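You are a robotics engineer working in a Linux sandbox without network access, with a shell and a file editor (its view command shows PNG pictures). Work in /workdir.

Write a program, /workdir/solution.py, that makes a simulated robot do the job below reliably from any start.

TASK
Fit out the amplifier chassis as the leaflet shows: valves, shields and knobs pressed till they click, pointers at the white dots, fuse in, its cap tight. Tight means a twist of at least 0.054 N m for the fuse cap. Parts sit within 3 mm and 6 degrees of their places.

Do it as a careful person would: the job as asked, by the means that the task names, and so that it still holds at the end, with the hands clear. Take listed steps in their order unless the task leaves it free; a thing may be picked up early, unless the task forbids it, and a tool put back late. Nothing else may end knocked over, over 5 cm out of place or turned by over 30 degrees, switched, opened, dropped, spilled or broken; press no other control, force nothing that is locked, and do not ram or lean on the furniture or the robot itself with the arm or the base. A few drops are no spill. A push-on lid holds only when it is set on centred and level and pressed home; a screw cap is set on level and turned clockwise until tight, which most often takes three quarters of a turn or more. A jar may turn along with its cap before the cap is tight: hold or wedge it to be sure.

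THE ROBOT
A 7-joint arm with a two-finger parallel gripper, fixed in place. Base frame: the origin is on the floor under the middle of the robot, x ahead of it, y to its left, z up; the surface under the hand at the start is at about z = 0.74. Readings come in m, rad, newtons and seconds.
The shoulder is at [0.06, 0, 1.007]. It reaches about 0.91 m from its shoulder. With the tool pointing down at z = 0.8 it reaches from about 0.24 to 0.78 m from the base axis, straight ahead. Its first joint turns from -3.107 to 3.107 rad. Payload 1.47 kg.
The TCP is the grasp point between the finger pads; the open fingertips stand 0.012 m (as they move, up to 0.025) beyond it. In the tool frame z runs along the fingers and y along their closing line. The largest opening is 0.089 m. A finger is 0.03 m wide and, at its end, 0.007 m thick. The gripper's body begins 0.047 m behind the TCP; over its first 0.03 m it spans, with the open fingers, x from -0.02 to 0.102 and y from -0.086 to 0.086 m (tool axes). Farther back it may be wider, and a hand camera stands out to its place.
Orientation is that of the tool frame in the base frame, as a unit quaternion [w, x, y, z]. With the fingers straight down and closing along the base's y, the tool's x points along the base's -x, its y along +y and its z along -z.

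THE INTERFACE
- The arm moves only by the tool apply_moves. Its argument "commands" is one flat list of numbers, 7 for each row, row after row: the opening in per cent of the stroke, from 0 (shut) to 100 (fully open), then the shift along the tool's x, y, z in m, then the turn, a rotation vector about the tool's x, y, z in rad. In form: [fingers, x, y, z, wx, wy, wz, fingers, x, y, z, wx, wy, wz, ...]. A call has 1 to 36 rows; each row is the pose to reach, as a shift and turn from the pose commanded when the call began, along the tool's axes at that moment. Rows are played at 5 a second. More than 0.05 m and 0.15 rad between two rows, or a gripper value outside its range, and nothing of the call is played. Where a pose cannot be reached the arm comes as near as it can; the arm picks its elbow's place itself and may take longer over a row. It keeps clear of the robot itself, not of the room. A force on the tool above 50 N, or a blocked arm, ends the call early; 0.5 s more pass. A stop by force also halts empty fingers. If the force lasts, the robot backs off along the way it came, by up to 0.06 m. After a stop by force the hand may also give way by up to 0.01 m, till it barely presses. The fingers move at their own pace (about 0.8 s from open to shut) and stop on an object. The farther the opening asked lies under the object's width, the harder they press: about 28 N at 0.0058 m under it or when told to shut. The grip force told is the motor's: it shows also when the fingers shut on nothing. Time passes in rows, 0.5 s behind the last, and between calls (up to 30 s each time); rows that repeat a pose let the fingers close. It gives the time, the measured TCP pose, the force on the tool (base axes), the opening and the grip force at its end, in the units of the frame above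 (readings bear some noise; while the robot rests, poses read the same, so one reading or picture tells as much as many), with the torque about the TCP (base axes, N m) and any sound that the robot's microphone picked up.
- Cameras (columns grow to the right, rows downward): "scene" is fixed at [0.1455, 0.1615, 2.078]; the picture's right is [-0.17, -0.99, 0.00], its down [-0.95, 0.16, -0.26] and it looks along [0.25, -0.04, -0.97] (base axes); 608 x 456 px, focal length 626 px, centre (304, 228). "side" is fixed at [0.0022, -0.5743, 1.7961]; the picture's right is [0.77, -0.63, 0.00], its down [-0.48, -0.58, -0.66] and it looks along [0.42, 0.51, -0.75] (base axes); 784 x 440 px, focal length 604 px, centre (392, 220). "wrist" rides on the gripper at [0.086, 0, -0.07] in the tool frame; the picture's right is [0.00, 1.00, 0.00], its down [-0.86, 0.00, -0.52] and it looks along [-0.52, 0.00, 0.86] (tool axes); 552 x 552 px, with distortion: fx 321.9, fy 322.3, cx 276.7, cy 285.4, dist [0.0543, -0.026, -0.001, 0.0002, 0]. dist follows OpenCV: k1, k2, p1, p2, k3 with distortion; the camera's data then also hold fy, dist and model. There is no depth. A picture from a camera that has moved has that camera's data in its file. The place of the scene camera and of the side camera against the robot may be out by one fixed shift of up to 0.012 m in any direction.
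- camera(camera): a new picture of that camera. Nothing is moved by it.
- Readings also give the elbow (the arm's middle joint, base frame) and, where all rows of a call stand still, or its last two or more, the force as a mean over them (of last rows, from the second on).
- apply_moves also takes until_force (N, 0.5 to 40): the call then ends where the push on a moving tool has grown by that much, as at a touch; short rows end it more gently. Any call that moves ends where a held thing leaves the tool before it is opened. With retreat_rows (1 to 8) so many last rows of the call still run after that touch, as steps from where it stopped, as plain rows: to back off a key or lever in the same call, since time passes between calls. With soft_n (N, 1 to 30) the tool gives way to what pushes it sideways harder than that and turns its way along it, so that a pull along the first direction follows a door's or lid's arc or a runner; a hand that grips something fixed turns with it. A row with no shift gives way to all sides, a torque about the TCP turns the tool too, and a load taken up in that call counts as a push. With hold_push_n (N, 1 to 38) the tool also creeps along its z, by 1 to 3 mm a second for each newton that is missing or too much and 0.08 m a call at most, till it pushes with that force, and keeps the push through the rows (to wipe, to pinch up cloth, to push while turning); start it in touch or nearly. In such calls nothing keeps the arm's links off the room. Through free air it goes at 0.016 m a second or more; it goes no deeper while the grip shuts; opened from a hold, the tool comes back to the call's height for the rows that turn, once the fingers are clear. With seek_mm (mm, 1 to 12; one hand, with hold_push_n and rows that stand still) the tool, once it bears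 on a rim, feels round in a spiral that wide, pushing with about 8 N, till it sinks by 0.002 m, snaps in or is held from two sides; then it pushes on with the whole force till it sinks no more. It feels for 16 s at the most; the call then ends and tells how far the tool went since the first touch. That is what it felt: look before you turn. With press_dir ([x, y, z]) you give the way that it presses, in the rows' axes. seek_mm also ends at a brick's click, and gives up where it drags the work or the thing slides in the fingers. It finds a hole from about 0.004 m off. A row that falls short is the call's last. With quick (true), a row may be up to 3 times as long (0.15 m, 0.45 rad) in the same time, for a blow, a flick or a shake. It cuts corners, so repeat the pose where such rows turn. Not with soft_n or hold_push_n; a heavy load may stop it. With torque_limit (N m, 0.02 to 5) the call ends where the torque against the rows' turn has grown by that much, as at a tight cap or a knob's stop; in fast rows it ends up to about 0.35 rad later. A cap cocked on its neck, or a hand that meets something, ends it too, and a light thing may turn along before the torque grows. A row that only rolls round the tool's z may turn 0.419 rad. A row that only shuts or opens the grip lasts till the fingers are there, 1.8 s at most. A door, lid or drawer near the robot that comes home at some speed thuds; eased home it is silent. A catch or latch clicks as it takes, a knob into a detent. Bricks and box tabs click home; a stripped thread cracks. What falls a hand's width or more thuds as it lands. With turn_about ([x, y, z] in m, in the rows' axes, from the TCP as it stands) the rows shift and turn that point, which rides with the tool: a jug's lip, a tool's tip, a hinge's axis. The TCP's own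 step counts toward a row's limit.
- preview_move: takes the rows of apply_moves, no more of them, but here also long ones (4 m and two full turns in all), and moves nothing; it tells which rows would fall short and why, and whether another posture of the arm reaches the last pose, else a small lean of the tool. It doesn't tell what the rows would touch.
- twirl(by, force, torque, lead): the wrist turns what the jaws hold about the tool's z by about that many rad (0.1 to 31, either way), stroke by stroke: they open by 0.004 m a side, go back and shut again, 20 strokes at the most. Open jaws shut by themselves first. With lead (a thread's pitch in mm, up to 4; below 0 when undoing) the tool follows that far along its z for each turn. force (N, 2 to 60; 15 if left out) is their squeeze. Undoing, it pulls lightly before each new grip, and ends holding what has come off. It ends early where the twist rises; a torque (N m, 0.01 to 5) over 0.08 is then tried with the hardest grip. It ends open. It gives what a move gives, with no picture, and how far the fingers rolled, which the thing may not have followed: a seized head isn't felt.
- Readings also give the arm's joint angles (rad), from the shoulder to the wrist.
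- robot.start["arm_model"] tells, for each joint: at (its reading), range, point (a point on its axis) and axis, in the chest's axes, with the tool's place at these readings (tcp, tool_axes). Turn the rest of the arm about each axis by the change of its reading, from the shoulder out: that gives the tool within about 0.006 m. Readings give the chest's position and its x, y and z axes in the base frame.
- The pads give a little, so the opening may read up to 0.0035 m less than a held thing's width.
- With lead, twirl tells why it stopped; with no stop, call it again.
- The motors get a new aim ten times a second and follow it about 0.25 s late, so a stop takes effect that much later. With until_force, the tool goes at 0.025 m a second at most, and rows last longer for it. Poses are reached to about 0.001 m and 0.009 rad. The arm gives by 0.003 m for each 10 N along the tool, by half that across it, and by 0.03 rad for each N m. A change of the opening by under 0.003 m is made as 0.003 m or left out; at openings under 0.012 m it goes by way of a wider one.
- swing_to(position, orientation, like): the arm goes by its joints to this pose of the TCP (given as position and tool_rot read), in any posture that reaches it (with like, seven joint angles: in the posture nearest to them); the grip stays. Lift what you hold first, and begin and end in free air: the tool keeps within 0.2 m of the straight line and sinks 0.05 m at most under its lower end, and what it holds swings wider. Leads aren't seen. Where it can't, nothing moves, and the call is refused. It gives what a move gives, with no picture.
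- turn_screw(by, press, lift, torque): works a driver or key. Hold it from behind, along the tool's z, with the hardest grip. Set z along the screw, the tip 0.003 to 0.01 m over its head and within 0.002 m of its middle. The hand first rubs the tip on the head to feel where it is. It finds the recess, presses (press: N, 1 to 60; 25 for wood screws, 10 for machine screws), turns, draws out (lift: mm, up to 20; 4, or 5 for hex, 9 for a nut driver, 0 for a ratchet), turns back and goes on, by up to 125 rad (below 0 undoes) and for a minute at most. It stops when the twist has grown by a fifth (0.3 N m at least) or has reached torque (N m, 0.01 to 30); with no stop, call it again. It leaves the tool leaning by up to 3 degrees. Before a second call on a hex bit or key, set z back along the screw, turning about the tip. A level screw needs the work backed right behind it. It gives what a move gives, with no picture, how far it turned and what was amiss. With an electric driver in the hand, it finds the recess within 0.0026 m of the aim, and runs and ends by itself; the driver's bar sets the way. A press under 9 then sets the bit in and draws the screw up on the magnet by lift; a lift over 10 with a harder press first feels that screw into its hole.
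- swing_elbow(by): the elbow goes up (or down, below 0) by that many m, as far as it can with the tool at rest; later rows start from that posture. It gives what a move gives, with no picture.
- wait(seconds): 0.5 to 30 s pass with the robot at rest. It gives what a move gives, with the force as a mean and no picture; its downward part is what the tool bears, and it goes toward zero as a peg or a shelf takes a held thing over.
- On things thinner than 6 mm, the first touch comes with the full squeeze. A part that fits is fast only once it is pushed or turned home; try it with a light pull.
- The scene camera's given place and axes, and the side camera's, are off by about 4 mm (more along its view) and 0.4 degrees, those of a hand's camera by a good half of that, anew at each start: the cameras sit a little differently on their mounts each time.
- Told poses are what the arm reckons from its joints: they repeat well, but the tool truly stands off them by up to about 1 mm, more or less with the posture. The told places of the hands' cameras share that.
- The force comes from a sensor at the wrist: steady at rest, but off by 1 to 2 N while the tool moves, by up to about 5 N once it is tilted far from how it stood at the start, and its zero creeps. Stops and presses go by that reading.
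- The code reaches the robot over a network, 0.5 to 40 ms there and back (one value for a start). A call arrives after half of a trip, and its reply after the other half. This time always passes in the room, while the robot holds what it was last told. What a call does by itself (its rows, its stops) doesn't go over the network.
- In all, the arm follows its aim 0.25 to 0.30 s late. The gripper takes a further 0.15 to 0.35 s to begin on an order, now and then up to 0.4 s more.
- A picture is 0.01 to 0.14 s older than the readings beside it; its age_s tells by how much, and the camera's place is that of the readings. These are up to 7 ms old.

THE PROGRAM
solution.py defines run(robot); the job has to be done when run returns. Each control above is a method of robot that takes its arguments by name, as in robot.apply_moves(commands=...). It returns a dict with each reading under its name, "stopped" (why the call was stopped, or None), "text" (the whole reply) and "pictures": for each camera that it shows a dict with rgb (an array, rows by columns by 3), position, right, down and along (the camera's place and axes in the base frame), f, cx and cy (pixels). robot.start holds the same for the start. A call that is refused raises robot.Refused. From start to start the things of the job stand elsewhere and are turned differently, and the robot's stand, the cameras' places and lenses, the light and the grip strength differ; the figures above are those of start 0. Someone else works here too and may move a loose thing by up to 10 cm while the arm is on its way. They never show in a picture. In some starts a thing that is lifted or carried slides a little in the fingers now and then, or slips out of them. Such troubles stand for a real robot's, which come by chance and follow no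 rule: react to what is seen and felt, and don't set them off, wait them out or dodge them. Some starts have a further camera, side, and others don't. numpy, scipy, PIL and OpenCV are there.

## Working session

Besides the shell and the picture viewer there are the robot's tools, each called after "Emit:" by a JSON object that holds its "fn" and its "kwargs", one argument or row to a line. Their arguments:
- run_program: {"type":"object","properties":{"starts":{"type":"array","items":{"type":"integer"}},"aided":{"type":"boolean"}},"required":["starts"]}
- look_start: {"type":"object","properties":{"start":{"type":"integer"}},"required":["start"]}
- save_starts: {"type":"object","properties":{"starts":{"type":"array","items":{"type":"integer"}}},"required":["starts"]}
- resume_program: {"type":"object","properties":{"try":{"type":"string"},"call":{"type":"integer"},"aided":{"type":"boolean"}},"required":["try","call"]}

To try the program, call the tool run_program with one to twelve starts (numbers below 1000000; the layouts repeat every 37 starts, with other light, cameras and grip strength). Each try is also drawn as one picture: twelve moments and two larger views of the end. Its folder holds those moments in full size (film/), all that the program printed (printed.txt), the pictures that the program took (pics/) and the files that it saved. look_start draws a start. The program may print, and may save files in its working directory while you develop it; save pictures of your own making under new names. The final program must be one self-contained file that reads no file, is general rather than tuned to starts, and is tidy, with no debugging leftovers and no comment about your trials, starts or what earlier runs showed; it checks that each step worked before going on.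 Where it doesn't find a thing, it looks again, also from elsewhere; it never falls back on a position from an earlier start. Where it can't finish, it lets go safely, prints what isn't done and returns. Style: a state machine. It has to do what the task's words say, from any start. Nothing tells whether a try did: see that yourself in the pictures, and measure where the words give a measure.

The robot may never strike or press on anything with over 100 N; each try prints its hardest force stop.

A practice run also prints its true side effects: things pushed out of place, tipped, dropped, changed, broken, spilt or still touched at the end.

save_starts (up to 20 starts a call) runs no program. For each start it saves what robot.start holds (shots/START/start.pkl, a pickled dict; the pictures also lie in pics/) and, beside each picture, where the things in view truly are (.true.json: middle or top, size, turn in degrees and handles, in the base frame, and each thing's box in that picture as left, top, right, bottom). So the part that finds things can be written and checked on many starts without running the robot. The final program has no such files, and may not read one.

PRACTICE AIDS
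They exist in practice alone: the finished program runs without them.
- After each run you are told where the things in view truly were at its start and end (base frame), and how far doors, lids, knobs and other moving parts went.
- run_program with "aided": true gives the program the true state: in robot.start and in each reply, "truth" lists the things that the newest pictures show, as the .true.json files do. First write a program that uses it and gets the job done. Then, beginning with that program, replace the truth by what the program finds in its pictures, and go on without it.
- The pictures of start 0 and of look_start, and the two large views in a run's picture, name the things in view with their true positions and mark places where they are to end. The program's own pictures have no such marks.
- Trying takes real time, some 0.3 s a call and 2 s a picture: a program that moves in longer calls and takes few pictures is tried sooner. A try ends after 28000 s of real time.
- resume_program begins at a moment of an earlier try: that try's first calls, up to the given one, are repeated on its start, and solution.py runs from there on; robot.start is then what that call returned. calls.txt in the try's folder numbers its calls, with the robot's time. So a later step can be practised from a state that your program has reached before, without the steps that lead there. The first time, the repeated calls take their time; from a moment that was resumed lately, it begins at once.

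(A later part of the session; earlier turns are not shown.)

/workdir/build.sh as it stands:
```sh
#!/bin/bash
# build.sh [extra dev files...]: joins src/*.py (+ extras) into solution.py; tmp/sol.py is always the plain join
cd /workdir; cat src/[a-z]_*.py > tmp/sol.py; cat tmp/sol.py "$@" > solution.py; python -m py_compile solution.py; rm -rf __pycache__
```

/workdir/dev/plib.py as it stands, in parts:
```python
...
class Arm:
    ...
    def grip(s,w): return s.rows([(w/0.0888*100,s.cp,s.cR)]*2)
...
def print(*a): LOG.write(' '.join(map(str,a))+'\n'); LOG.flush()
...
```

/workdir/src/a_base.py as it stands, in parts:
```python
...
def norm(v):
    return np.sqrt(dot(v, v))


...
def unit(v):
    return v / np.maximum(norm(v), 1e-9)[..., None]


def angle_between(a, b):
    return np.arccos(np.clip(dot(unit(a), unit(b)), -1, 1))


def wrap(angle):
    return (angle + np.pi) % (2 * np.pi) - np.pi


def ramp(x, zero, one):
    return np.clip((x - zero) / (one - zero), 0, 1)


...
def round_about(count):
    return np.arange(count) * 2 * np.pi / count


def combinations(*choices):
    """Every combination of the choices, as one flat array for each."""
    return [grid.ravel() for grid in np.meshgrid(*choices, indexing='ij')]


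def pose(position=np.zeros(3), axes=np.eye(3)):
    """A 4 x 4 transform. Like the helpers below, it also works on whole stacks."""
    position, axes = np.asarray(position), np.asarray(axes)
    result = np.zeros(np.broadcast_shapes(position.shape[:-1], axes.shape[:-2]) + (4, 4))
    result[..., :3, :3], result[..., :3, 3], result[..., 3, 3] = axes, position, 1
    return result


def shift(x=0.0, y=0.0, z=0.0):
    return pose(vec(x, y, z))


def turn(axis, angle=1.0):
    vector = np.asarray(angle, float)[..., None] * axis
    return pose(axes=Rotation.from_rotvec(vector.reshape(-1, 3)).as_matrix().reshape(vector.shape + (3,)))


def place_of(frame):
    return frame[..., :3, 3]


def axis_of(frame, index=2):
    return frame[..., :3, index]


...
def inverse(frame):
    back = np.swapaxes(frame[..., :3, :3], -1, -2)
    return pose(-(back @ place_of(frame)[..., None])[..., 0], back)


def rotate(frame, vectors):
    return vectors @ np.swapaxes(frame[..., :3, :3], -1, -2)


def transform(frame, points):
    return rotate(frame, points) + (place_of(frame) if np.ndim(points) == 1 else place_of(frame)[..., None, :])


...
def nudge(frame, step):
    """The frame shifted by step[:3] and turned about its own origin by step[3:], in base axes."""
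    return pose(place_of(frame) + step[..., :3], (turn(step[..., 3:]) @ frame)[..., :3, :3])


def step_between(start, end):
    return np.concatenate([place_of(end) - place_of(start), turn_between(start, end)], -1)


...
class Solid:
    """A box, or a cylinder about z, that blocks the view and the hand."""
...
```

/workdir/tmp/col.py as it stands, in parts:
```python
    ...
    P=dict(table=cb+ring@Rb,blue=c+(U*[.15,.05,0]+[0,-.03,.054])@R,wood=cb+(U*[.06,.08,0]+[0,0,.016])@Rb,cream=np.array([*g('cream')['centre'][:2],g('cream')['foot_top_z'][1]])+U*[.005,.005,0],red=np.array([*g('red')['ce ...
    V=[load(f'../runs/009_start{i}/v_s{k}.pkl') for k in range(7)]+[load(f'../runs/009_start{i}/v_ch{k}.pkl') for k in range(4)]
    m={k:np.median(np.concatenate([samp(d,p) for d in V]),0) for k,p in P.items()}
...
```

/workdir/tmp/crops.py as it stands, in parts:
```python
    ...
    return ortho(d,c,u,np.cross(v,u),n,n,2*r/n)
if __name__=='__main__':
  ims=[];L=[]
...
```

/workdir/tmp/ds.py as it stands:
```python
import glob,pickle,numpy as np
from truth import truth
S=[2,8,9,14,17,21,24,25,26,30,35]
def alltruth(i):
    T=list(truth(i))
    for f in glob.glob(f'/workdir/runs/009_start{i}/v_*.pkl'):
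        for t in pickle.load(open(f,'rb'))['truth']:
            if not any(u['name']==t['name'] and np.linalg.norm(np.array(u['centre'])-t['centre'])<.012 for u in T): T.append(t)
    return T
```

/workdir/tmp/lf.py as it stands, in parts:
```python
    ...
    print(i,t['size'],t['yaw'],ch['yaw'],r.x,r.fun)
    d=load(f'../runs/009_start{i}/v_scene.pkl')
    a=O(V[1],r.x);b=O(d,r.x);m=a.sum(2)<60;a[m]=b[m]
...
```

View /workdir/tmp/a.png

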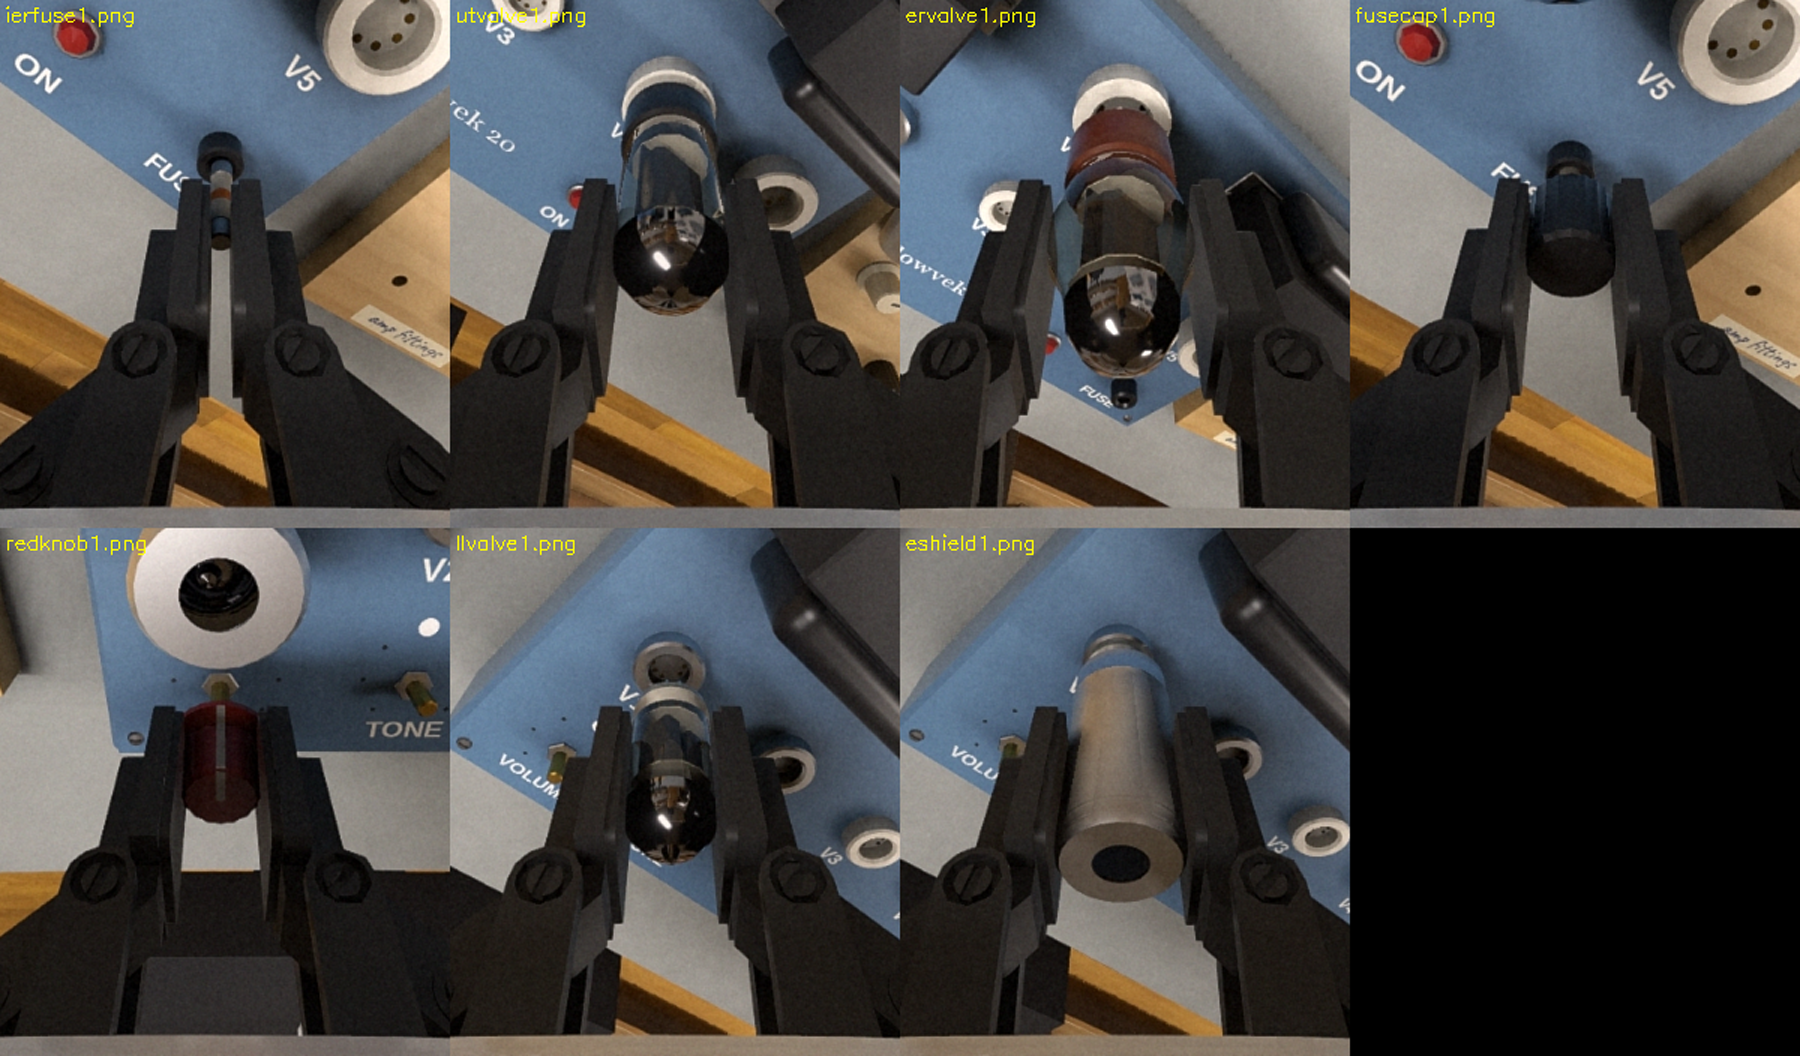

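```bash
cd /workdir/src && cat > b_shapes.py <<'E'
# -------------------------------------------------------------------------------------- shapes
# Sizes in the tables of this section are millimetres.

DARK, PALE, WHITE, RED, CREAM, STEEL, BLUE, WOOD, GREY = range(9)


def spread(weights, count):
    """Indices of so many samples, laid out evenly by weight."""
    total = np.cumsum(weights)
    return np.searchsorted(total, (np.arange(count) + 0.5) / count * total[-1])


class Lathe:
    """A round thing, with the edges and colours that it shows from any side.

    profile: (height, radius) from the middle of the foot round to the middle of the top.
    rings: (height, radius, weight) of circles that show as edges inside its outline.
    zones: (from height, to height, tone, weight) of its colours.
    faint: the height below which the outline is too frayed to use.
    """

    def __init__(self, profile, rings=(), zones=((0, 100, STEEL, 1),), faint=-1):
        self.profile = np.array(profile) * MM
        self.rings, self.zones, self.faint = rings, zones, faint * MM
        self.length, self.radius = self.profile.max(0)
        self.section = np.zeros((1000, 250), np.uint8)
        cv2.fillPoly(self.section, [np.int32(np.round(self.profile[:, ::-1] * 1e4) + (0, 5))], 1)
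        self.section = cv2.erode(self.section, np.ones((7, 7)))
        self.known = {}

    def hides(self, points, eye):
        ahead = points + unit(eye - points) * np.geomspace(MM, 60 * MM, 14)[:, None, None]
        rows = np.clip(ahead[..., 2] * 1e4 + 5.5, 0, 999).astype(int)
        return self.section[rows, np.minimum(norm(ahead[..., :2]) * 1e4 + 0.5, 249).astype(int)].any(0)

    def seen_from(self, eye, count):
        """Edge points, their tangents, colour spots and their tones for an eye in the x-z plane."""
        around = round_about(72)
        out, along = vec(np.cos(around), np.sin(around)), vec(-np.sin(around), np.cos(around))
        edges = [(out * r * MM + Z * h * MM, along, np.full(72, w * r * MM * around[1])) for h, r, w in self.rings]
        spots, faced = [], None
        for (h0, r0), (h1, r1) in itertools.pairwise(self.profile):
            size = np.hypot(h1 - h0, r1 - r0)
            rise, flare = (h1 - h0) / size, (r1 - r0) / size
            ring, normals = out * r0 + Z * h0, out * rise - Z * flare
            faces = dot(normals, eye - ring) > 0
            if faced is not None and h0 > self.faint:
                edges.append((ring, along, (faces != faced) * r0 * around[1]))
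            faced = faces
            steps = int(size / MM) + 1
            for run in (np.arange(steps) + 0.5) / steps * size:
                h, r = h0 + rise * run, r0 + flare * run
                graze = (r + flare * (eye[2] - h) / rise) / eye[0] if rise > 0 else 1
                if abs(graze) < 1 and h > self.faint:
                    side = vec(graze, np.sqrt(1 - graze ** 2) * np.array([-1, 1]))
                    edges.append((side * r + Z * h, side * flare + Z * rise, np.full(2, size / steps)))
                ring = out * r + Z * h
                area = np.maximum(dot(normals, unit(eye - ring)) - 0.15, 0) ** 2 * r * size / steps
                spots += [(ring, np.full(72, tone), area * weight + 1e-15)
                          for low, high, tone, weight in self.zones if low <= h / MM <= high]
        points, tangents, weights = map(np.concatenate, zip(*edges))
        weights = weights * norm(np.cross(tangents, unit(eye - points))) * ~self.hides(points, eye)
        order = np.argsort(points[:, 1] > 0, kind='stable')
        chosen = order[spread(weights[order], count)]
        places, tones, areas = map(np.concatenate, zip(*spots))
        order = np.random.default_rng(0).permutation(len(places))[:1500]
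        order = order[np.argsort(places[order, 2], kind='stable')]
        shown = order[spread(areas[order] * (1e-6 + ~self.hides(places[order], eye)), count // 2)]
        return points[chosen], tangents[chosen], places[shown], tones[shown]

    def marks(self, frames, eye, count):
        """As seen_from, in the base frame, for a stack of poses."""
        axes = axis_of(frames)
        sight = eye - place_of(frames) - axes * self.length / 2
        side = unit(np.cross(axes, sight + 1e-7 * X))
        facing = pose(place_of(frames), np.stack([np.cross(side, axes), side, axes], -1)).astype(np.float32)
        slope, remove = angle_between(axes, sight) // 0.06, np.round(3 * np.log(np.clip(norm(sight), 0.07, 0.4)))
        keys, which = np.unique(slope + 1j * remove, return_inverse=True)
        for key in keys:
            if (key, count) not in self.known:
                angle = (key.real + 0.5) * 0.06
                place = vec(abs(np.sin(angle)), 0, np.cos(angle)) * np.exp(key.imag / 3) + Z * self.length / 2
                self.known[key, count] = self.seen_from(place, count)
        points, tangents, spots, tones = (np.float32(column)[which]
                                          for column in zip(*(self.known[key, count] for key in keys)))
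        return transform(facing, points), rotate(facing, tangents), transform(facing, spots), tones.astype(int)


class Fixture:
    """A piece of furniture: straight edges, coloured patches, round fittings and solids."""

    def __init__(self, name, outlines, patches, solids, fittings=()):
        self.name, self.solids, self.fittings = name, solids, fittings
        lines = [np.linspace(a, b, int(norm(b - a) / 0.008) + 4)[1:-1]
                 for outline in outlines for a, b in itertools.pairwise(np.array(outline) * MM)]
        self.points = np.concatenate(lines)
        self.tangents = np.concatenate([0 * line + unit(line[-1] - line[0]) for line in lines])
        self.spots = np.concatenate([spots for _, spots in patches]) * MM
        self.tones = np.concatenate([np.full(len(spots), tone) for tone, spots in patches])

    def marks(self, frames, eye, count):
        local_eye = transform(inverse(frames[0]), eye)
        rounds = [lathe.marks(pose(place)[None], local_eye, count // 2) for lathe, place in self.fittings]
        points = np.concatenate([self.points] + [marks[0][0] for marks in rounds])
        tangents = np.concatenate([self.tangents] + [marks[1][0] for marks in rounds])
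        return transform(frames, points), rotate(frames, tangents), transform(frames, self.spots), self.tones


def rectangle(x, y, z):
    return [(-x, -y, z), (x, -y, z), (x, y, z), (-x, y, z), (-x, -y, z)]


def lattice(xs, ys, z):
    return vec(*combinations(xs, ys), z)


def border(x, y, z):
    steps = np.linspace(-0.8, 0.8, 4)
    return np.concatenate([lattice((-x, x), steps * y, z), lattice(steps * x, (-y, y), z)])


def on_leaflet(points):
    return transform(LEAFLET_FACE, np.array(points) * MM) / MM


def socket(inner, outer, height):
    return Lathe([(0, 0), (0, outer), (height, outer), (height, inner), (1, inner), (1, 0)],
                 rings=[(height, outer, 0.7), (height, inner, 1)])


def block(name, height):
    return Fixture(name, [rectangle(70, 100, height)],
                   [(WOOD, border(60, 94, height)), (WOOD, lattice([0], (-50, -20, 20, 50), height)),
                    (GREY, border(86, 116, 0)), (CREAM, lattice((-25, -8, 8, 25), [-84], height))],
                   [Solid.box((-70, 70), (-100, 100), (0, height))])


@dataclass(eq=False)
class Kind:
    """A sort of part. bulk: the cylinders (from, to, radius) that it fills; the last is the one to grip."""
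    name: str
    shape: Lathe
    bulk: list
    lying_tilt: float = 90
    lying_height: float = 0
    stands: bool = True

    def __post_init__(self):
        self.length, self.radius = self.shape.length, self.shape.radius
        self.solids = [Solid(shift(z=(low + high) / 2), vec(r, r, (high - low) / 2), True)
                       for low, high, r in np.array(self.bulk) * MM]


def knob(name, tone):
    shape = Lathe([(8, 0), (8, 3), (0, 3), (0, 12.5), (1.5, 12.5), (3.5, 9.8), (20, 9.2), (20, 0)],
                  [(20, 9.2, 0.7), (0, 12.5, 0.7), (0, 3, 1.5)], [(0, 20, tone, 1)])
    return Kind(name, shape, [(0, 3, 12.5), (3, 20, 9.7)], 101, 10.4)


SMALL_VALVE = Kind('small valve', Lathe(
    [(0, 0), (0, 6), (7, 6), (7, 9.5), (9, 10.4), (45, 10.4), (49, 9.3), (52, 6.5), (54, 2), (57, 1), (57, 0)],
    [(11, 10.5, 1), (17.5, 10.5, 2)], [(12, 17, PALE, 3), (21, 54, DARK, 1)], faint=7.5),
    [(0, 7, 6), (47, 57, 8), (7, 47, 10.4)], 90, 10.5, stands=False)
BLACK_VALVE = Kind('black valve', Lathe(
    [(0, 0), (0, 9.5), (12, 9.5), (12, 16), (31, 16), (31, 14), (78, 14), (84, 12.5), (89, 8), (91, 3), (91, 0)],
    [(31, 16, 0.5), (12, 16, 0.5)], [(12, 31, DARK, 1.5), (40, 91, DARK, 1)], faint=11.5),
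    [(0, 12, 9.5), (12, 31, 16), (80, 91, 11), (31, 80, 14)], 92, 15, stands=False)
BROWN_VALVE = Kind('brown valve', Lathe(
    [(0, 0), (0, 9.5), (12, 9.5), (12, 16), (29, 16), (29, 13.5), (40, 16.5), (52, 18.3), (60, 17), (68, 13),
     (76, 12), (81, 9), (85, 3), (85, 0)],
    [(29, 16, 0.5)], [(12, 29, RED, 4), (42, 85, DARK, 1)], faint=11.5),
    [(0, 12, 9.5), (12, 40, 16), (64, 85, 12), (40, 64, 17.8)], 88, 17.5, stands=False)
SHIELD = Kind('shield', Lathe(
    [(61, 0), (61, 12.3), (0, 12.3), (0, 13.3), (10, 13.3), (11, 14), (62, 14), (62, 0)],
    [(62, 14, 0.7), (62, 5.8, 2), (0, 12.8, 1), (10.5, 13.8, 0.5)], [(15, 62, STEEL, 1)]),
    [(0, 62, 14)], 90, 14)
RED_KNOB, CREAM_KNOB = knob('red knob', RED), knob('cream knob', CREAM)
FUSE = Kind('fuse', Lathe(
    [(0, 0), (0, 3.1), (32, 3.1), (32, 0)],
    [(32, 3.1, 0.5), (26, 3.1, 1), (18, 3.1, 1), (14, 3.1, 1), (6, 3.1, 1), (0, 3.1, 0.5)],
    [(0, 13, STEEL, 1), (15, 17, RED, 2), (19, 32, STEEL, 1)]),
    [(0, 32, 3.2)], 90, 3.2, stands=False)
CAP = Kind('fuse cap', Lathe(
    [(8, 0), (8, 7.5), (0, 7.5), (0, 10.8), (23, 10.8), (23, 0)],
    [(23, 10.8, 0.3), (0, 7.5, 0.7)], [(0, 22.5, DARK, 1), (22.5, 23, DARK, 0.3)]),
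    [(0, 23, 10.8)], 89, 10.8)

PLATE = 54.2
SEATS = {name: vec(x, y, PLATE) * MM for name, (x, y) in {
    'V1': (-122, -6), 'V2': (-61, -6), 'V3': (0, -6), 'V4': (63, -2), 'V5': (126, -2), 'V6': (0, 60),
    'VOLUME': (-122, -64), 'TONE': (-61, -64), 'FUSE': (126, -64)}.items()}
SOCKETS = {'V1': socket(6.8, 11.3, 7), 'V3': socket(6.8, 12.2, 7), 'V4': socket(10.1, 17.5, 12.3),
           'VOLUME': socket(0.1, 3, 14), 'FUSE': socket(3.45, 7, 9)}
SOCKETS.update(V2=SOCKETS['V1'], V5=SOCKETS['V4'], V6=SOCKETS['V4'], TONE=SOCKETS['VOLUME'])
WHITE_DOT = Lathe([(0, 0), (0, 3.2), (0.01, 3.2), (0.01, 0)], [(0, 3.2, 9)])
CHASSIS = Fixture(
    'chassis', [rectangle(160, 95, PLATE)],
    [(BLUE, lattice((-148, -92, -30, 30, 95, 148), (-80, -42), PLATE)),
     (BLUE, lattice((-35, 35), (15, 50, 85), PLATE)), (BLUE, lattice((-148, -92, 152), [0], PLATE)),
     (WHITE, np.array([SEATS[name] / MM + (x, 0, 9) for name in ('V3', 'V4', 'V5', 'V6') for x in (-9, 9)])),
     (DARK, lattice((-128, -103, -78, 80, 104, 128), [62], 105)), (GREY, border(190, 125, 0)[::2])],
    [Solid.box((-160, 160), (-95, 95), (0, PLATE)), Solid.box((-143, -62), (37, 88), (PLATE, 113)),
     Solid.box((66, 142), (37, 88), (PLATE, 105)), Solid.box((64, 76), (-70, -58), (PLATE, 63))],
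    [(SOCKETS[name], SEATS[name]) for name in SEATS if name not in ('VOLUME', 'TONE')]
    + [(WHITE_DOT, vec(x, -44.3, PLATE) * MM) for x in (-120, -60)])
VALVE_BLOCK, FITTINGS_BLOCK = block('valve block', 22), block('fittings block', 16)
LEAFLET_FACE = shift(y=-0.0965) @ turn(X, np.radians(60))
LEAFLET = Fixture(
    'leaflet',
    [on_leaflet(np.add(rectangle(210, 152, 0), (0, 153, 0))), on_leaflet(np.add(rectangle(57, 34, 0), (100, 46, 0)))],
    [(BLUE, on_leaflet(np.concatenate([lattice((60, 100, 140), (25, 58), 0), lattice((-125, -95, -70), [35], 0),
                                       lattice((-170, -135), [210], 0)]))),
     (WHITE, on_leaflet(np.concatenate([lattice((-185, -20, 20, 182), (20, 65), 0), lattice((110, 185), [292], 0)])))],
    [Solid.box((-210, 210), (0, 306), (-6, 0)).at(LEAFLET_FACE), Solid.box((-210, 210), (55, 97), (0, 265)),
     Solid.box((-210, 210), (0, 55), (0, 165)), Solid.box((-210, 210), (-50, 0), (0, 78))])

OPEN = 0.0888


def fingertip(width):
    """How far the fingertips stand beyond the TCP; they swing forward as the jaws shut."""
    return np.sqrt(0.055 ** 2 - (width / 2 - 0.009) ** 2) - 0.030


def hand_solids(width):
    """The gripper and its camera in the tool frame."""
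    h, t = width / 2 / MM, fingertip(width) / MM
    solids = [Solid.box((-26, 26), (-52, 52), (-70, -47)), Solid.box((-38, 38), (-52, 52), (-150, -70)),
              Solid.box((-58, -30), (-17, 17), (-125, -88)), Solid.box((72, 108), (-14, 14), (-125, -70)),
              Solid.box((38, 72), (-14, 14), (-150, -100))]
    for side in (-1, 1):
        solids += [Solid.box((-x, x), (side * y0, side * y1), z) for x, y0, y1, z in (
            (15.5, h, h + 7, (t - 11, t)), (15.5, h, h + 13, (t - 42, t - 11)), (15.5, h, h + 21, (t - 60, t - 42)),
            (8, h + 13, h + 34, (t - 70, t - 48)), (8, h + 20, 56 + 0.7 * h, (-90, -40)))]
    return solids


E
cat > c_vision.py <<'E'
# -------------------------------------------------------------------------------------- vision

def sample(image, pixels):
    flat = np.float32(pixels).reshape(-1, 2)
    rows = np.resize(flat, (len(flat) // 4096 + 1, min(len(flat), 4096), 2))
    found = cv2.remap(image, rows, None, cv2.INTER_LINEAR, borderMode=cv2.BORDER_REPLICATE)
    return found.reshape((-1,) + image.shape[2:])[:len(flat)].reshape(pixels.shape[:-1] + image.shape[2:])


def table_colour(pictures):
    """The log colour of the grey top, which fills much of these pictures."""
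    logs = np.log(np.concatenate([picture['rgb'][::4, ::4].reshape(-1, 3) for picture in pictures]) + 4.0)
    logs = logs[logs.min(1) > np.log(70)]
    colour = np.zeros(3)
    for limit in (0.25, 0.12, 0.06):
        tint = np.ptp(logs - colour, axis=1)
        colour = np.median(logs[tint <= max(limit, np.quantile(tint, 0.05))], 0)
    return colour


class View:
    """A picture with its camera, its edge directions and its tones."""

    def __init__(self, picture, grey, mount=np.eye(4), hand=()):
        axes = np.stack([picture['right'], picture['down'], picture['along']], -1)
        self.told = pose(picture['position'], Rotation.from_matrix(axes).as_matrix())
        self.camera, self.hand = self.told @ mount, list(hand)
        self.focal = np.float32([picture['f'], picture.get('fy', picture['f'])])
        self.centre = np.float32([picture['cx'], picture['cy']])
        self.lens = np.float32(picture.get('dist', np.zeros(5)))
        rgb = np.float32(picture['rgb'])
        self.size = np.array(rgb.shape[1::-1])
        self.image = np.log(cv2.GaussianBlur(rgb, (0, 0), 0.6) + 25)
        across, down = (cv2.Sobel(self.image, -1, *order) / 8 for order in ((1, 0), (0, 1)))
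        energy = dot(across, across) + dot(down, down) + 1e-9
        self.contrast = np.sqrt(energy)
        doubled = np.stack([dot(across, across) - dot(down, down), 2 * dot(across, down)], -1)
        self.grain = doubled * (1 / (energy + 0.02 * self.contrast + 0.035 ** 2))[..., None]
        self.tones = self.sort_colours(np.log(cv2.GaussianBlur(rgb, (0, 0), 0.9) + 4) - np.float32(grey))
        self.depths = None

    @staticmethod
    def sort_colours(logs):
        light, red, yellow = logs.mean(-1), logs[..., 0] - logs[..., 1], logs[..., 1] - logs[..., 2]
        warm = red + yellow
        plain, lit = ramp(abs(warm), 0.42, 0.25), ramp(light, -1.1, -0.7)
        tones = {DARK: ramp(light, -0.35, -0.8), PALE: ramp(light, -0.5, 0.05) * plain,
                 WHITE: ramp(light, -0.05, 0.15) * plain, RED: ramp(red - yellow, 0, 0.15) * ramp(red, 0.15, 0.3),
                 CREAM: ramp(warm, 0.06, 0.13) * ramp(warm, 0.45, 0.33) * lit, STEEL: plain * lit,
                 BLUE: ramp(warm, -0.15, -0.3), GREY: ramp(abs(warm), 0.16, 0.09) * lit,
                 WOOD: ramp(warm, 0.28, 0.4) * ramp(warm, 0.9, 0.72) * ramp(yellow - red, 0, 0.06) * lit}
        return np.uint8(255 * np.stack([tones[tone] for tone in sorted(tones)], -1))

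    @property
    def eye(self):
        return place_of(self.camera)

    def project(self, points):
        """Pixels of the points, and their distances (infinite outside the picture)."""
        local = transform(inverse(self.camera).astype(points.dtype), points.reshape(-1, 3)).reshape(points.shape)
        depth = np.maximum(local[..., 2], 1e-4)
        x, y = np.clip(local[..., 0] / depth, -1.1, 1.1), np.clip(local[..., 1] / depth, -1.1, 1.1)
        k1, k2, p1, p2, _ = self.lens
        r2 = x * x + y * y
        scale = 1 + r2 * (k1 + k2 * r2) + 2 * (p1 * y + p2 * x)
        u, v = (x * scale + p2 * r2) * self.focal[0] + self.centre[0], (y * scale + p1 * r2) * self.focal[1] + self.centre[1]
        inside = (u > 2) & (v > 2) & (u < self.size[0] - 3) & (v < self.size[1] * (0.91 if self.hand else 0.99))
        return np.stack([u, v], -1), np.where(inside, norm(local), np.inf)

    def shade(self, solids):
        """Notes how far the eye sees at each pixel before the hand or one of these solids is in the way."""
        pixels = np.float32(np.stack(np.meshgrid(*(np.arange(0, n, 2) for n in self.size)), -1))
        flat = (pixels + 0.5 - self.centre) / self.focal
        r2 = dot(flat, flat)
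        flat /= (1 + r2 * (self.lens[0] + self.lens[1] * r2))[..., None]
        rays = rotate(self.camera, unit(vec(flat[..., 0], flat[..., 1], 1)))
        self.depths = np.full(rays.shape[:2], 9.0, np.float32)
        for solid in self.hand + list(solids):
            corners = self.project(solid.corners())[0] / 2
            low, high = np.maximum(corners.min(0) - 4, 0).astype(int), np.maximum(corners.max(0) + 5, 0).astype(int)
            area = np.s_[low[1]:high[1], low[0]:high[0]]
            self.depths[area] = np.minimum(self.depths[area], solid.depth(self.eye, rays[area]))
        return self

    def find(self, points):
        """Pixels of the points, whole and exact, and which of them are in plain sight."""
        pixels, distances = self.project(points)
        columns, rows = np.moveaxis(np.clip(pixels + 0.5, 0, self.size - 1).astype(int), -1, 0)
        return pixels, (rows, columns), distances < self.depths[rows // 2, columns // 2] + 0.006

    def tone_match(self, spots, tones):
        _, cells, seen = self.find(spots)
        return (self.tones[cells + (tones,)] * seen).mean(-1) / 255, seen.mean(-1)

    def edge_match(self, points, tangents, blur):
        pixels, _, seen = self.find(points)
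        run = unit(self.project(points + tangents * np.float32(MM))[0] - pixels)
        grain = sample(cv2.GaussianBlur(self.grain, (0, 0), blur) if blur else self.grain, pixels)
        match = grain[..., 0] * (run[..., 1] ** 2 - run[..., 0] ** 2) - 2 * grain[..., 1] * run[..., 0] * run[..., 1]
        return (match * seen).mean(-1), seen.mean(-1)

    def edge_offsets(self, points, tangents, reach):
        """For points in sight: the way across their edge, how far off the picture has it, and a weight."""
        seen = self.find(points)[2]
        points, tangents = points[seen], tangents[seen]
        normals, pixel = unit(np.cross(tangents, points - self.eye)), norm(points - self.eye) / self.focal[0]
        steps = np.arange(-2 * reach - 1, 2 * reach + 1.01, 0.25)
        line = points[:, None] + (normals * pixel[:, None])[:, None] * steps[:, None]
        beside = (tangents * pixel[:, None])[:, None]
        strip = sum(sample(self.image, self.project(line + k * beside)[0]) for k in (-1, 0, 1)) / 3
        slope, steps = norm(strip[:, 4:] - strip[:, :-4]), steps[2:-2]
        before, here, after = slope[:, :-2], slope[:, 1:-1], slope[:, 2:]
        merit = (here >= before) * (here > after) * here / (here + 0.06) * np.exp(-0.5 * (steps[1:-1] / reach) ** 2)
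        best = np.arange(len(points)), merit.argmax(1)
        fine = 0.125 * (after - before)[best] / np.maximum((2 * here - before - after)[best], 1e-6)
        return points, normals, (steps[1:-1][best[1]] + np.clip(fine, -0.2, 0.2)) * pixel, merit[best], pixel


def match(shape, frames, views, blur=0.0, count=96, edges=True):
    """How well the views bear out the shape at each pose: by its edges, by its tones, and how much they see."""
    totals = np.zeros((4, len(frames)))
    for view in views:
        near = np.flatnonzero(angle_between(place_of(frames) - view.eye, axis_of(view.camera)) < shape.sight)
        for batch in np.array_split(near, len(near) // 8000 + 1) if len(near) else ():
            points, tangents, spots, tones = shape.marks(frames[batch], view.eye, count)
            totals[2:, batch] += view.tone_match(spots, tones)
            if edges:
                totals[:2, batch] += view.edge_match(points, tangents, blur)
    return totals[0] / (totals[1] + 0.25), totals[2] / (totals[3] + 0.25), totals[3]


def fit(shape, frame, views, freedom, reaches=(3, 2, 1.2, 1), mount=None):
    """Moves the shape till its edges lie on those of the views.

    freedom: its columns are the steps (shift, turn) that the pose may be off by. With a mount, the
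    hand camera's place on the wrist is corrected as well, in place. Returns the pose and its covariance.
    """
    start, count = frame, freedom.shape[1]
    slack = np.diag([3 * MM] * 3 + [0.005] * 3) * (mount is not None)
    state, information = np.zeros(count + 6), np.eye(count + 6)
    for reach in reaches:
        rows, misses, weights = [np.zeros((0, count + 6))], [[]], [[]]
        for view in views:
            points, tangents = (column[0] for column in shape.marks(frame[None], view.eye, 128)[:2])
            if view.find(points)[2].any():
                points, normals, offsets, merit, pixel = view.edge_offsets(points, tangents, reach)
                own = np.hstack([normals, np.cross(points - place_of(frame), normals)]) @ freedom
                axes = view.camera[:3, :3]
                lens = -np.hstack([normals @ axes, np.cross(points - view.eye, normals) @ axes]) @ slack
                rows.append(np.hstack([own, lens]) / pixel[:, None])
                misses.append(offsets / pixel)
                weights.append(merit)
        rows, misses, weights = map(np.concatenate, (rows, misses, weights))
        misses = misses + rows @ state
        for _ in range(5):
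            trust = 2 * weights / (1 + ((misses - rows @ state) / (0.5 * reach)) ** 2)
            information = (rows.T * trust) @ rows + np.eye(count + 6)
            state = np.linalg.solve(information, (rows.T * trust) @ misses)
        frame = nudge(start, freedom @ state[:count])
        if mount is not None:
            mount[:] = nudge(np.eye(4), slack @ state[count:])
            for view in views:
                view.camera = view.told @ mount
    return frame, freedom @ np.linalg.inv(information)[:count, :count] @ freedom.T


def freedoms(slide=0.0, rise=0.0, lean=0.0, spin=0.0):
    return np.diag([slide, slide, rise, lean, lean, spin])


def climb(merit, frame, freedom, rounds=5, tries=120):
    """The pose of highest merit near the frame, by a random search that narrows down."""
    draws = np.random.default_rng(0).normal(size=(rounds, tries, freedom.shape[1]))
    draws[:, 0] = 0
    for k, draw in enumerate(draws):
        frames = nudge(frame, draw @ freedom.T * 0.6 ** k)
        frame = frames[np.argmax(merit(frames))]
    return frame


E
sed -i 's/^    def __init__(self, profile, rings=(), zones=((0, 100, STEEL, 1),), faint=-1):/    sight = 0.95\n\n&/; s/^    def __init__(self, name, outlines, patches, solids, fittings=()):/    sight = 1.4\n\n&/' b_shapes.py; cd .. && ./build.sh
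```

```text
(no output)
```

```bash
cd /workdir/src && cat > d_world.py <<'E'
# ----------------------------------------------------------------------------- finding things

def best_apart(frames, merits, count, gap, turn_gap):
    """The poses of highest merit that differ from one another by a gap or a turn."""
    found, merits = [], merits.copy()
    while len(found) < count and len(merits) and merits.max() > 0:
        found.append(frames[merits.argmax()])
        alike = np.einsum('nij,ij->n', frames[:, :3, :3], found[-1][:3, :3]) > 1 + 2 * np.cos(turn_gap)
        merits[alike & (norm(place_of(frames) - place_of(found[-1])) < gap)] = 0
    return found


def grid_around(centre, radius, step):
    offsets = vec(*combinations(*[np.arange(-radius, radius, step)] * 2))
    return centre + offsets[norm(offsets) < radius]


def find_fixture(fixture, views, centre, radius):
    """The likeliest pose of a piece of furniture on the table around the centre, and its merit."""
    def by_tone(frames):
        return match(fixture, frames, views, edges=False)[1]

    def by_both(frames, blur=2.0):
        edges, tones, _ = match(fixture, frames, views, blur, 48)
        return tones + edges / 2

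    frames = (pose(grid_around(centre, radius, 0.025))[:, None] @ turn(Z, round_about(30))).reshape(-1, 4, 4)
    rough = np.array([climb(by_tone, frame, freedoms(0.012, spin=0.1), 4)
                      for frame in best_apart(frames, by_tone(frames), 8, 0.05, 0.5) or frames[:1]])
    frame = climb(by_both, rough[by_tone(rough).argmax()], freedoms(0.005, spin=0.04))
    return frame, by_tone(frame[None])[0]


E
cd .. && ./build.sh && cd tmp && rm -f a.png && cat > t1.py <<'E'
from sol import *
from ds import *
import time,sys,pickle
np.set_printoptions(precision=2,suppress=True,linewidth=220)
def load(f): return pickle.load(open(f,'rb'))
def mk(d,grey,mount=np.eye(4)): return View(d,grey,mount,[s.at(pose(d['p'],d['R'])) for s in hand_solids(d['w'])])
def err(f,t): return np.r_[(place_of(f)[:2]-t['centre'][:2])*1000,place_of(f)[2]*1000-740,np.degrees(wrap(np.arctan2(f[1,0],f[0,0])-np.radians(t['yaw'])))]
def draw(v,shape,frame,im,sc=1,off=(0,0),count=128):
    p,t,s,tn=shape.marks(frame[None],v.eye,count);uv,_,ok=v.find(p[0])
    for a,o in zip(uv,ok):
        if abs(a).max()<2000: cv2.circle(im,tuple(np.int32(np.round((a-off+.5)*sc-.5))),1,(0,255,0) if o else (0,0,255),-1)
    return im
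if __name__=='__main__':
  out={}
  for i in S:
    T=alltruth(i);g=lambda n:[t for t in T if n in t['name']][0]
    D=[load(f'../runs/009_start{i}/v_s{k}.pkl') for k in range(7)];sc=load(f'../runs/009_start{i}/v_scene.pkl')
    t0=time.time();grey=table_colour(D);V=[mk(d,grey).shade([]) for d in D];Sc=View(sc,table_colour([sc])).shade([])
    ch,m=find_fixture(CHASSIS,V[2:5],vec(.4,.3,.74),.5);s=f'{i} {np.exp(grey)-4} ch {err(ch,g("chassis"))} {m:.2f}'
    C=[mk(load(f'../runs/009_start{i}/v_ch{k}.pkl'),grey) for k in range(4)];mount=np.eye(4)
    sol=[x.at(ch) for x in CHASSIS.solids]
    for v in V+C+[Sc]: v.shade(sol)
    ch,cov=fit(CHASSIS,ch,V+C,freedoms(.01,.005,0,.1),(6,4,3,2,1.2,1,1),mount)
    s+=f' -> {err(ch,g("chassis"))} mount {step_between(np.eye(4),mount)*1000}\n   '
    F={'chassis':ch}
    for fx in (VALVE_BLOCK,FITTINGS_BLOCK,LEAFLET):
        n=fx.name;c=np.array([*g(n)['centre'][:2],ch[2,3]])
        f,m=find_fixture(fx,V+[Sc]*(fx is LEAFLET),c if fx is not LEAFLET else place_of(ch),.2 if fx is not LEAFLET else .5)
        f,cov=fit(fx,f,V,freedoms(.005,.004*(fx is not LEAFLET),0,.04));F[n]=f
        s+=f' {n} {err(f,g(n))} {m:.2f}'
    print(s,'%.1fs'%(time.time()-t0));out[i]=(grey,mount,F)
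  pickle.dump(out,open('fix.pkl','wb'))
E
python t1.py
```

```text
2 [162. 163. 157.] ch [1.27 1.73 0.   0.17] 0.80 -> [-0.52 -0.21  0.49  0.27] mount [ 1.1  -0.07 -0.91  3.08  0.17 -0.32]
    valve block [-0.39  0.15 -1.31 -0.3 ] 0.75 fittings block [ 0.37 -0.12 -0.53  0.08] 0.86 leaflet [0.03 0.51 0.49 0.49] 0.83 8.2s
8 [173. 170. 159.] ch [ 1.21 -2.89  0.   -0.6 ] 0.79 -> [-0.18 -0.04  0.84 -0.17] mount [-0.5  -1.11 -1.07  2.13  4.43 -1.6 ]
    valve block [ 149.52 -159.62   -2.12 -178.72] 0.76 fittings block [ 0.26  0.43 -0.12  0.38] 0.78 leaflet [-3.04  9.44  0.84 -0.02] 0.75 7.6s
9 [155. 152. 144.] ch [ 0.52 -0.24  0.    1.  ] 0.80 -> [0.64 0.81 0.47 0.27] mount [ 1.39  0.48 -0.41  2.   -0.78  7.54]
    valve block [-0.58  0.36 -0.6  -0.01] 0.74 fittings block [ 0.51  0.51 -0.7  -0.26] 0.83 leaflet [-0.17  7.95  0.47 -1.49] 0.79 7.4s
14 [143. 148. 147.] ch [-1.28  1.09  0.   -2.49] 0.86 -> [ 0.44 -0.57  0.58 -0.53] mount [-0.1  -1.72 -7.32 -1.93  2.89  0.77]
    valve block [ 0.15 -1.06 -0.33 -0.09] 0.76 fittings block [-0.16 -0.68 -0.69  0.33] 0.83 leaflet [-5.41  4.49  0.58 -0.07] 0.85 7.4s
17 [152. 151. 145.] ch [-2.05 -3.3   0.    0.08] 0.76 -> [ 0.04 -0.5   0.11 -0.07] mount [-0.28 -0.2   4.71 -3.17  1.98  3.61]
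    valve block [  12.8  -203.04   -1.27 -179.12] 0.78 fittings block [-0.43 -0.05 -0.62  0.39] 0.86 leaflet [  1.32 -11.03   0.11  -0.38] 0.84 7.5s
21 [134. 137. 132.] ch [-2.39 -3.99  0.   -0.48] 0.83 -> [-0.4  -0.53 -0.51 -0.21] mount [-0.47  0.61  1.29  3.26  6.78  0.3 ]
    valve block [ 0.15  0.22 -0.68  0.11] 0.75 fittings block [-0.84 -0.1  -1.63  0.05] 0.81 leaflet [ 0.81  0.83 -0.51  0.95] 0.83 7.5s
24 [160. 163. 161.] ch [-1.94  1.96  0.   -0.02] 0.77 -> [-0.71  0.32 -0.27  0.06] mount [-0.21 -0.82  5.29 -3.91 -2.08 -1.44]
    valve block [ 142.57 -117.49   -5.96  175.37] 0.76 fittings block [-1.55  0.09 -1.15  0.2 ] 0.83 leaflet [-5.32  8.28 -0.27 -0.41] 0.89 7.4s
25 [163. 159. 159.] ch [ 0.9  -1.05  0.    0.24] 0.78 -> [-0.68  0.08  0.35  0.21] mount [ 0.97 -0.21 -7.42 -3.85  0.27 -1.1 ]
    valve block [-0.07 -0.88 -0.93 -0.24] 0.72 fittings block [ 0.32  0.5  -1.18 -0.16] 0.85 leaflet [ 8.45 -4.87  0.35  0.29] 0.82 7.2s
26 [172. 167. 158.] ch [ 0.78 -0.2   0.   -0.05] 0.80 -> [ 0.4   0.69  0.41 -0.02] mount [-0.27 -0.42  1.95 -0.98  2.6  -4.72]
    valve block [ 138.48 -142.06  -13.23   -0.96] 0.77 fittings block [-0.35  0.36 -1.04  0.07] 0.82 leaflet [ 3.56  8.78  0.41 -2.8 ] 0.75 7.3s
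30 [166. 172. 177.] ch [ 0.06 -0.42  0.   -1.29] 0.85 -> [-0.44 -0.4  -0.49 -0.31] mount [-1.05 -0.12 -0.36 -4.02  2.89  1.99]
    valve block [ 0.18 -0.73 -1.79 -0.44] 0.71 fittings block [-0.25 -0.14 -1.61 -0.1 ] 0.82 leaflet [ 7.39 -7.25 -0.49  0.45] 0.88 7.3s
35 [148. 150. 146.] ch [-4.15  1.49  0.   -0.15] 0.82 -> [-1.28  0.78 -1.94 -0.27] mount [-1.46  0.21  5.54 -0.04  9.24 -0.  ]
    valve block [-1.69  0.19 -2.19  0.55] 0.76 fittings block [-1.1   1.72 -2.87 -0.15] 0.82 leaflet [ 7.67 15.82 -1.94  0.3 ] 0.82 6.8s
```

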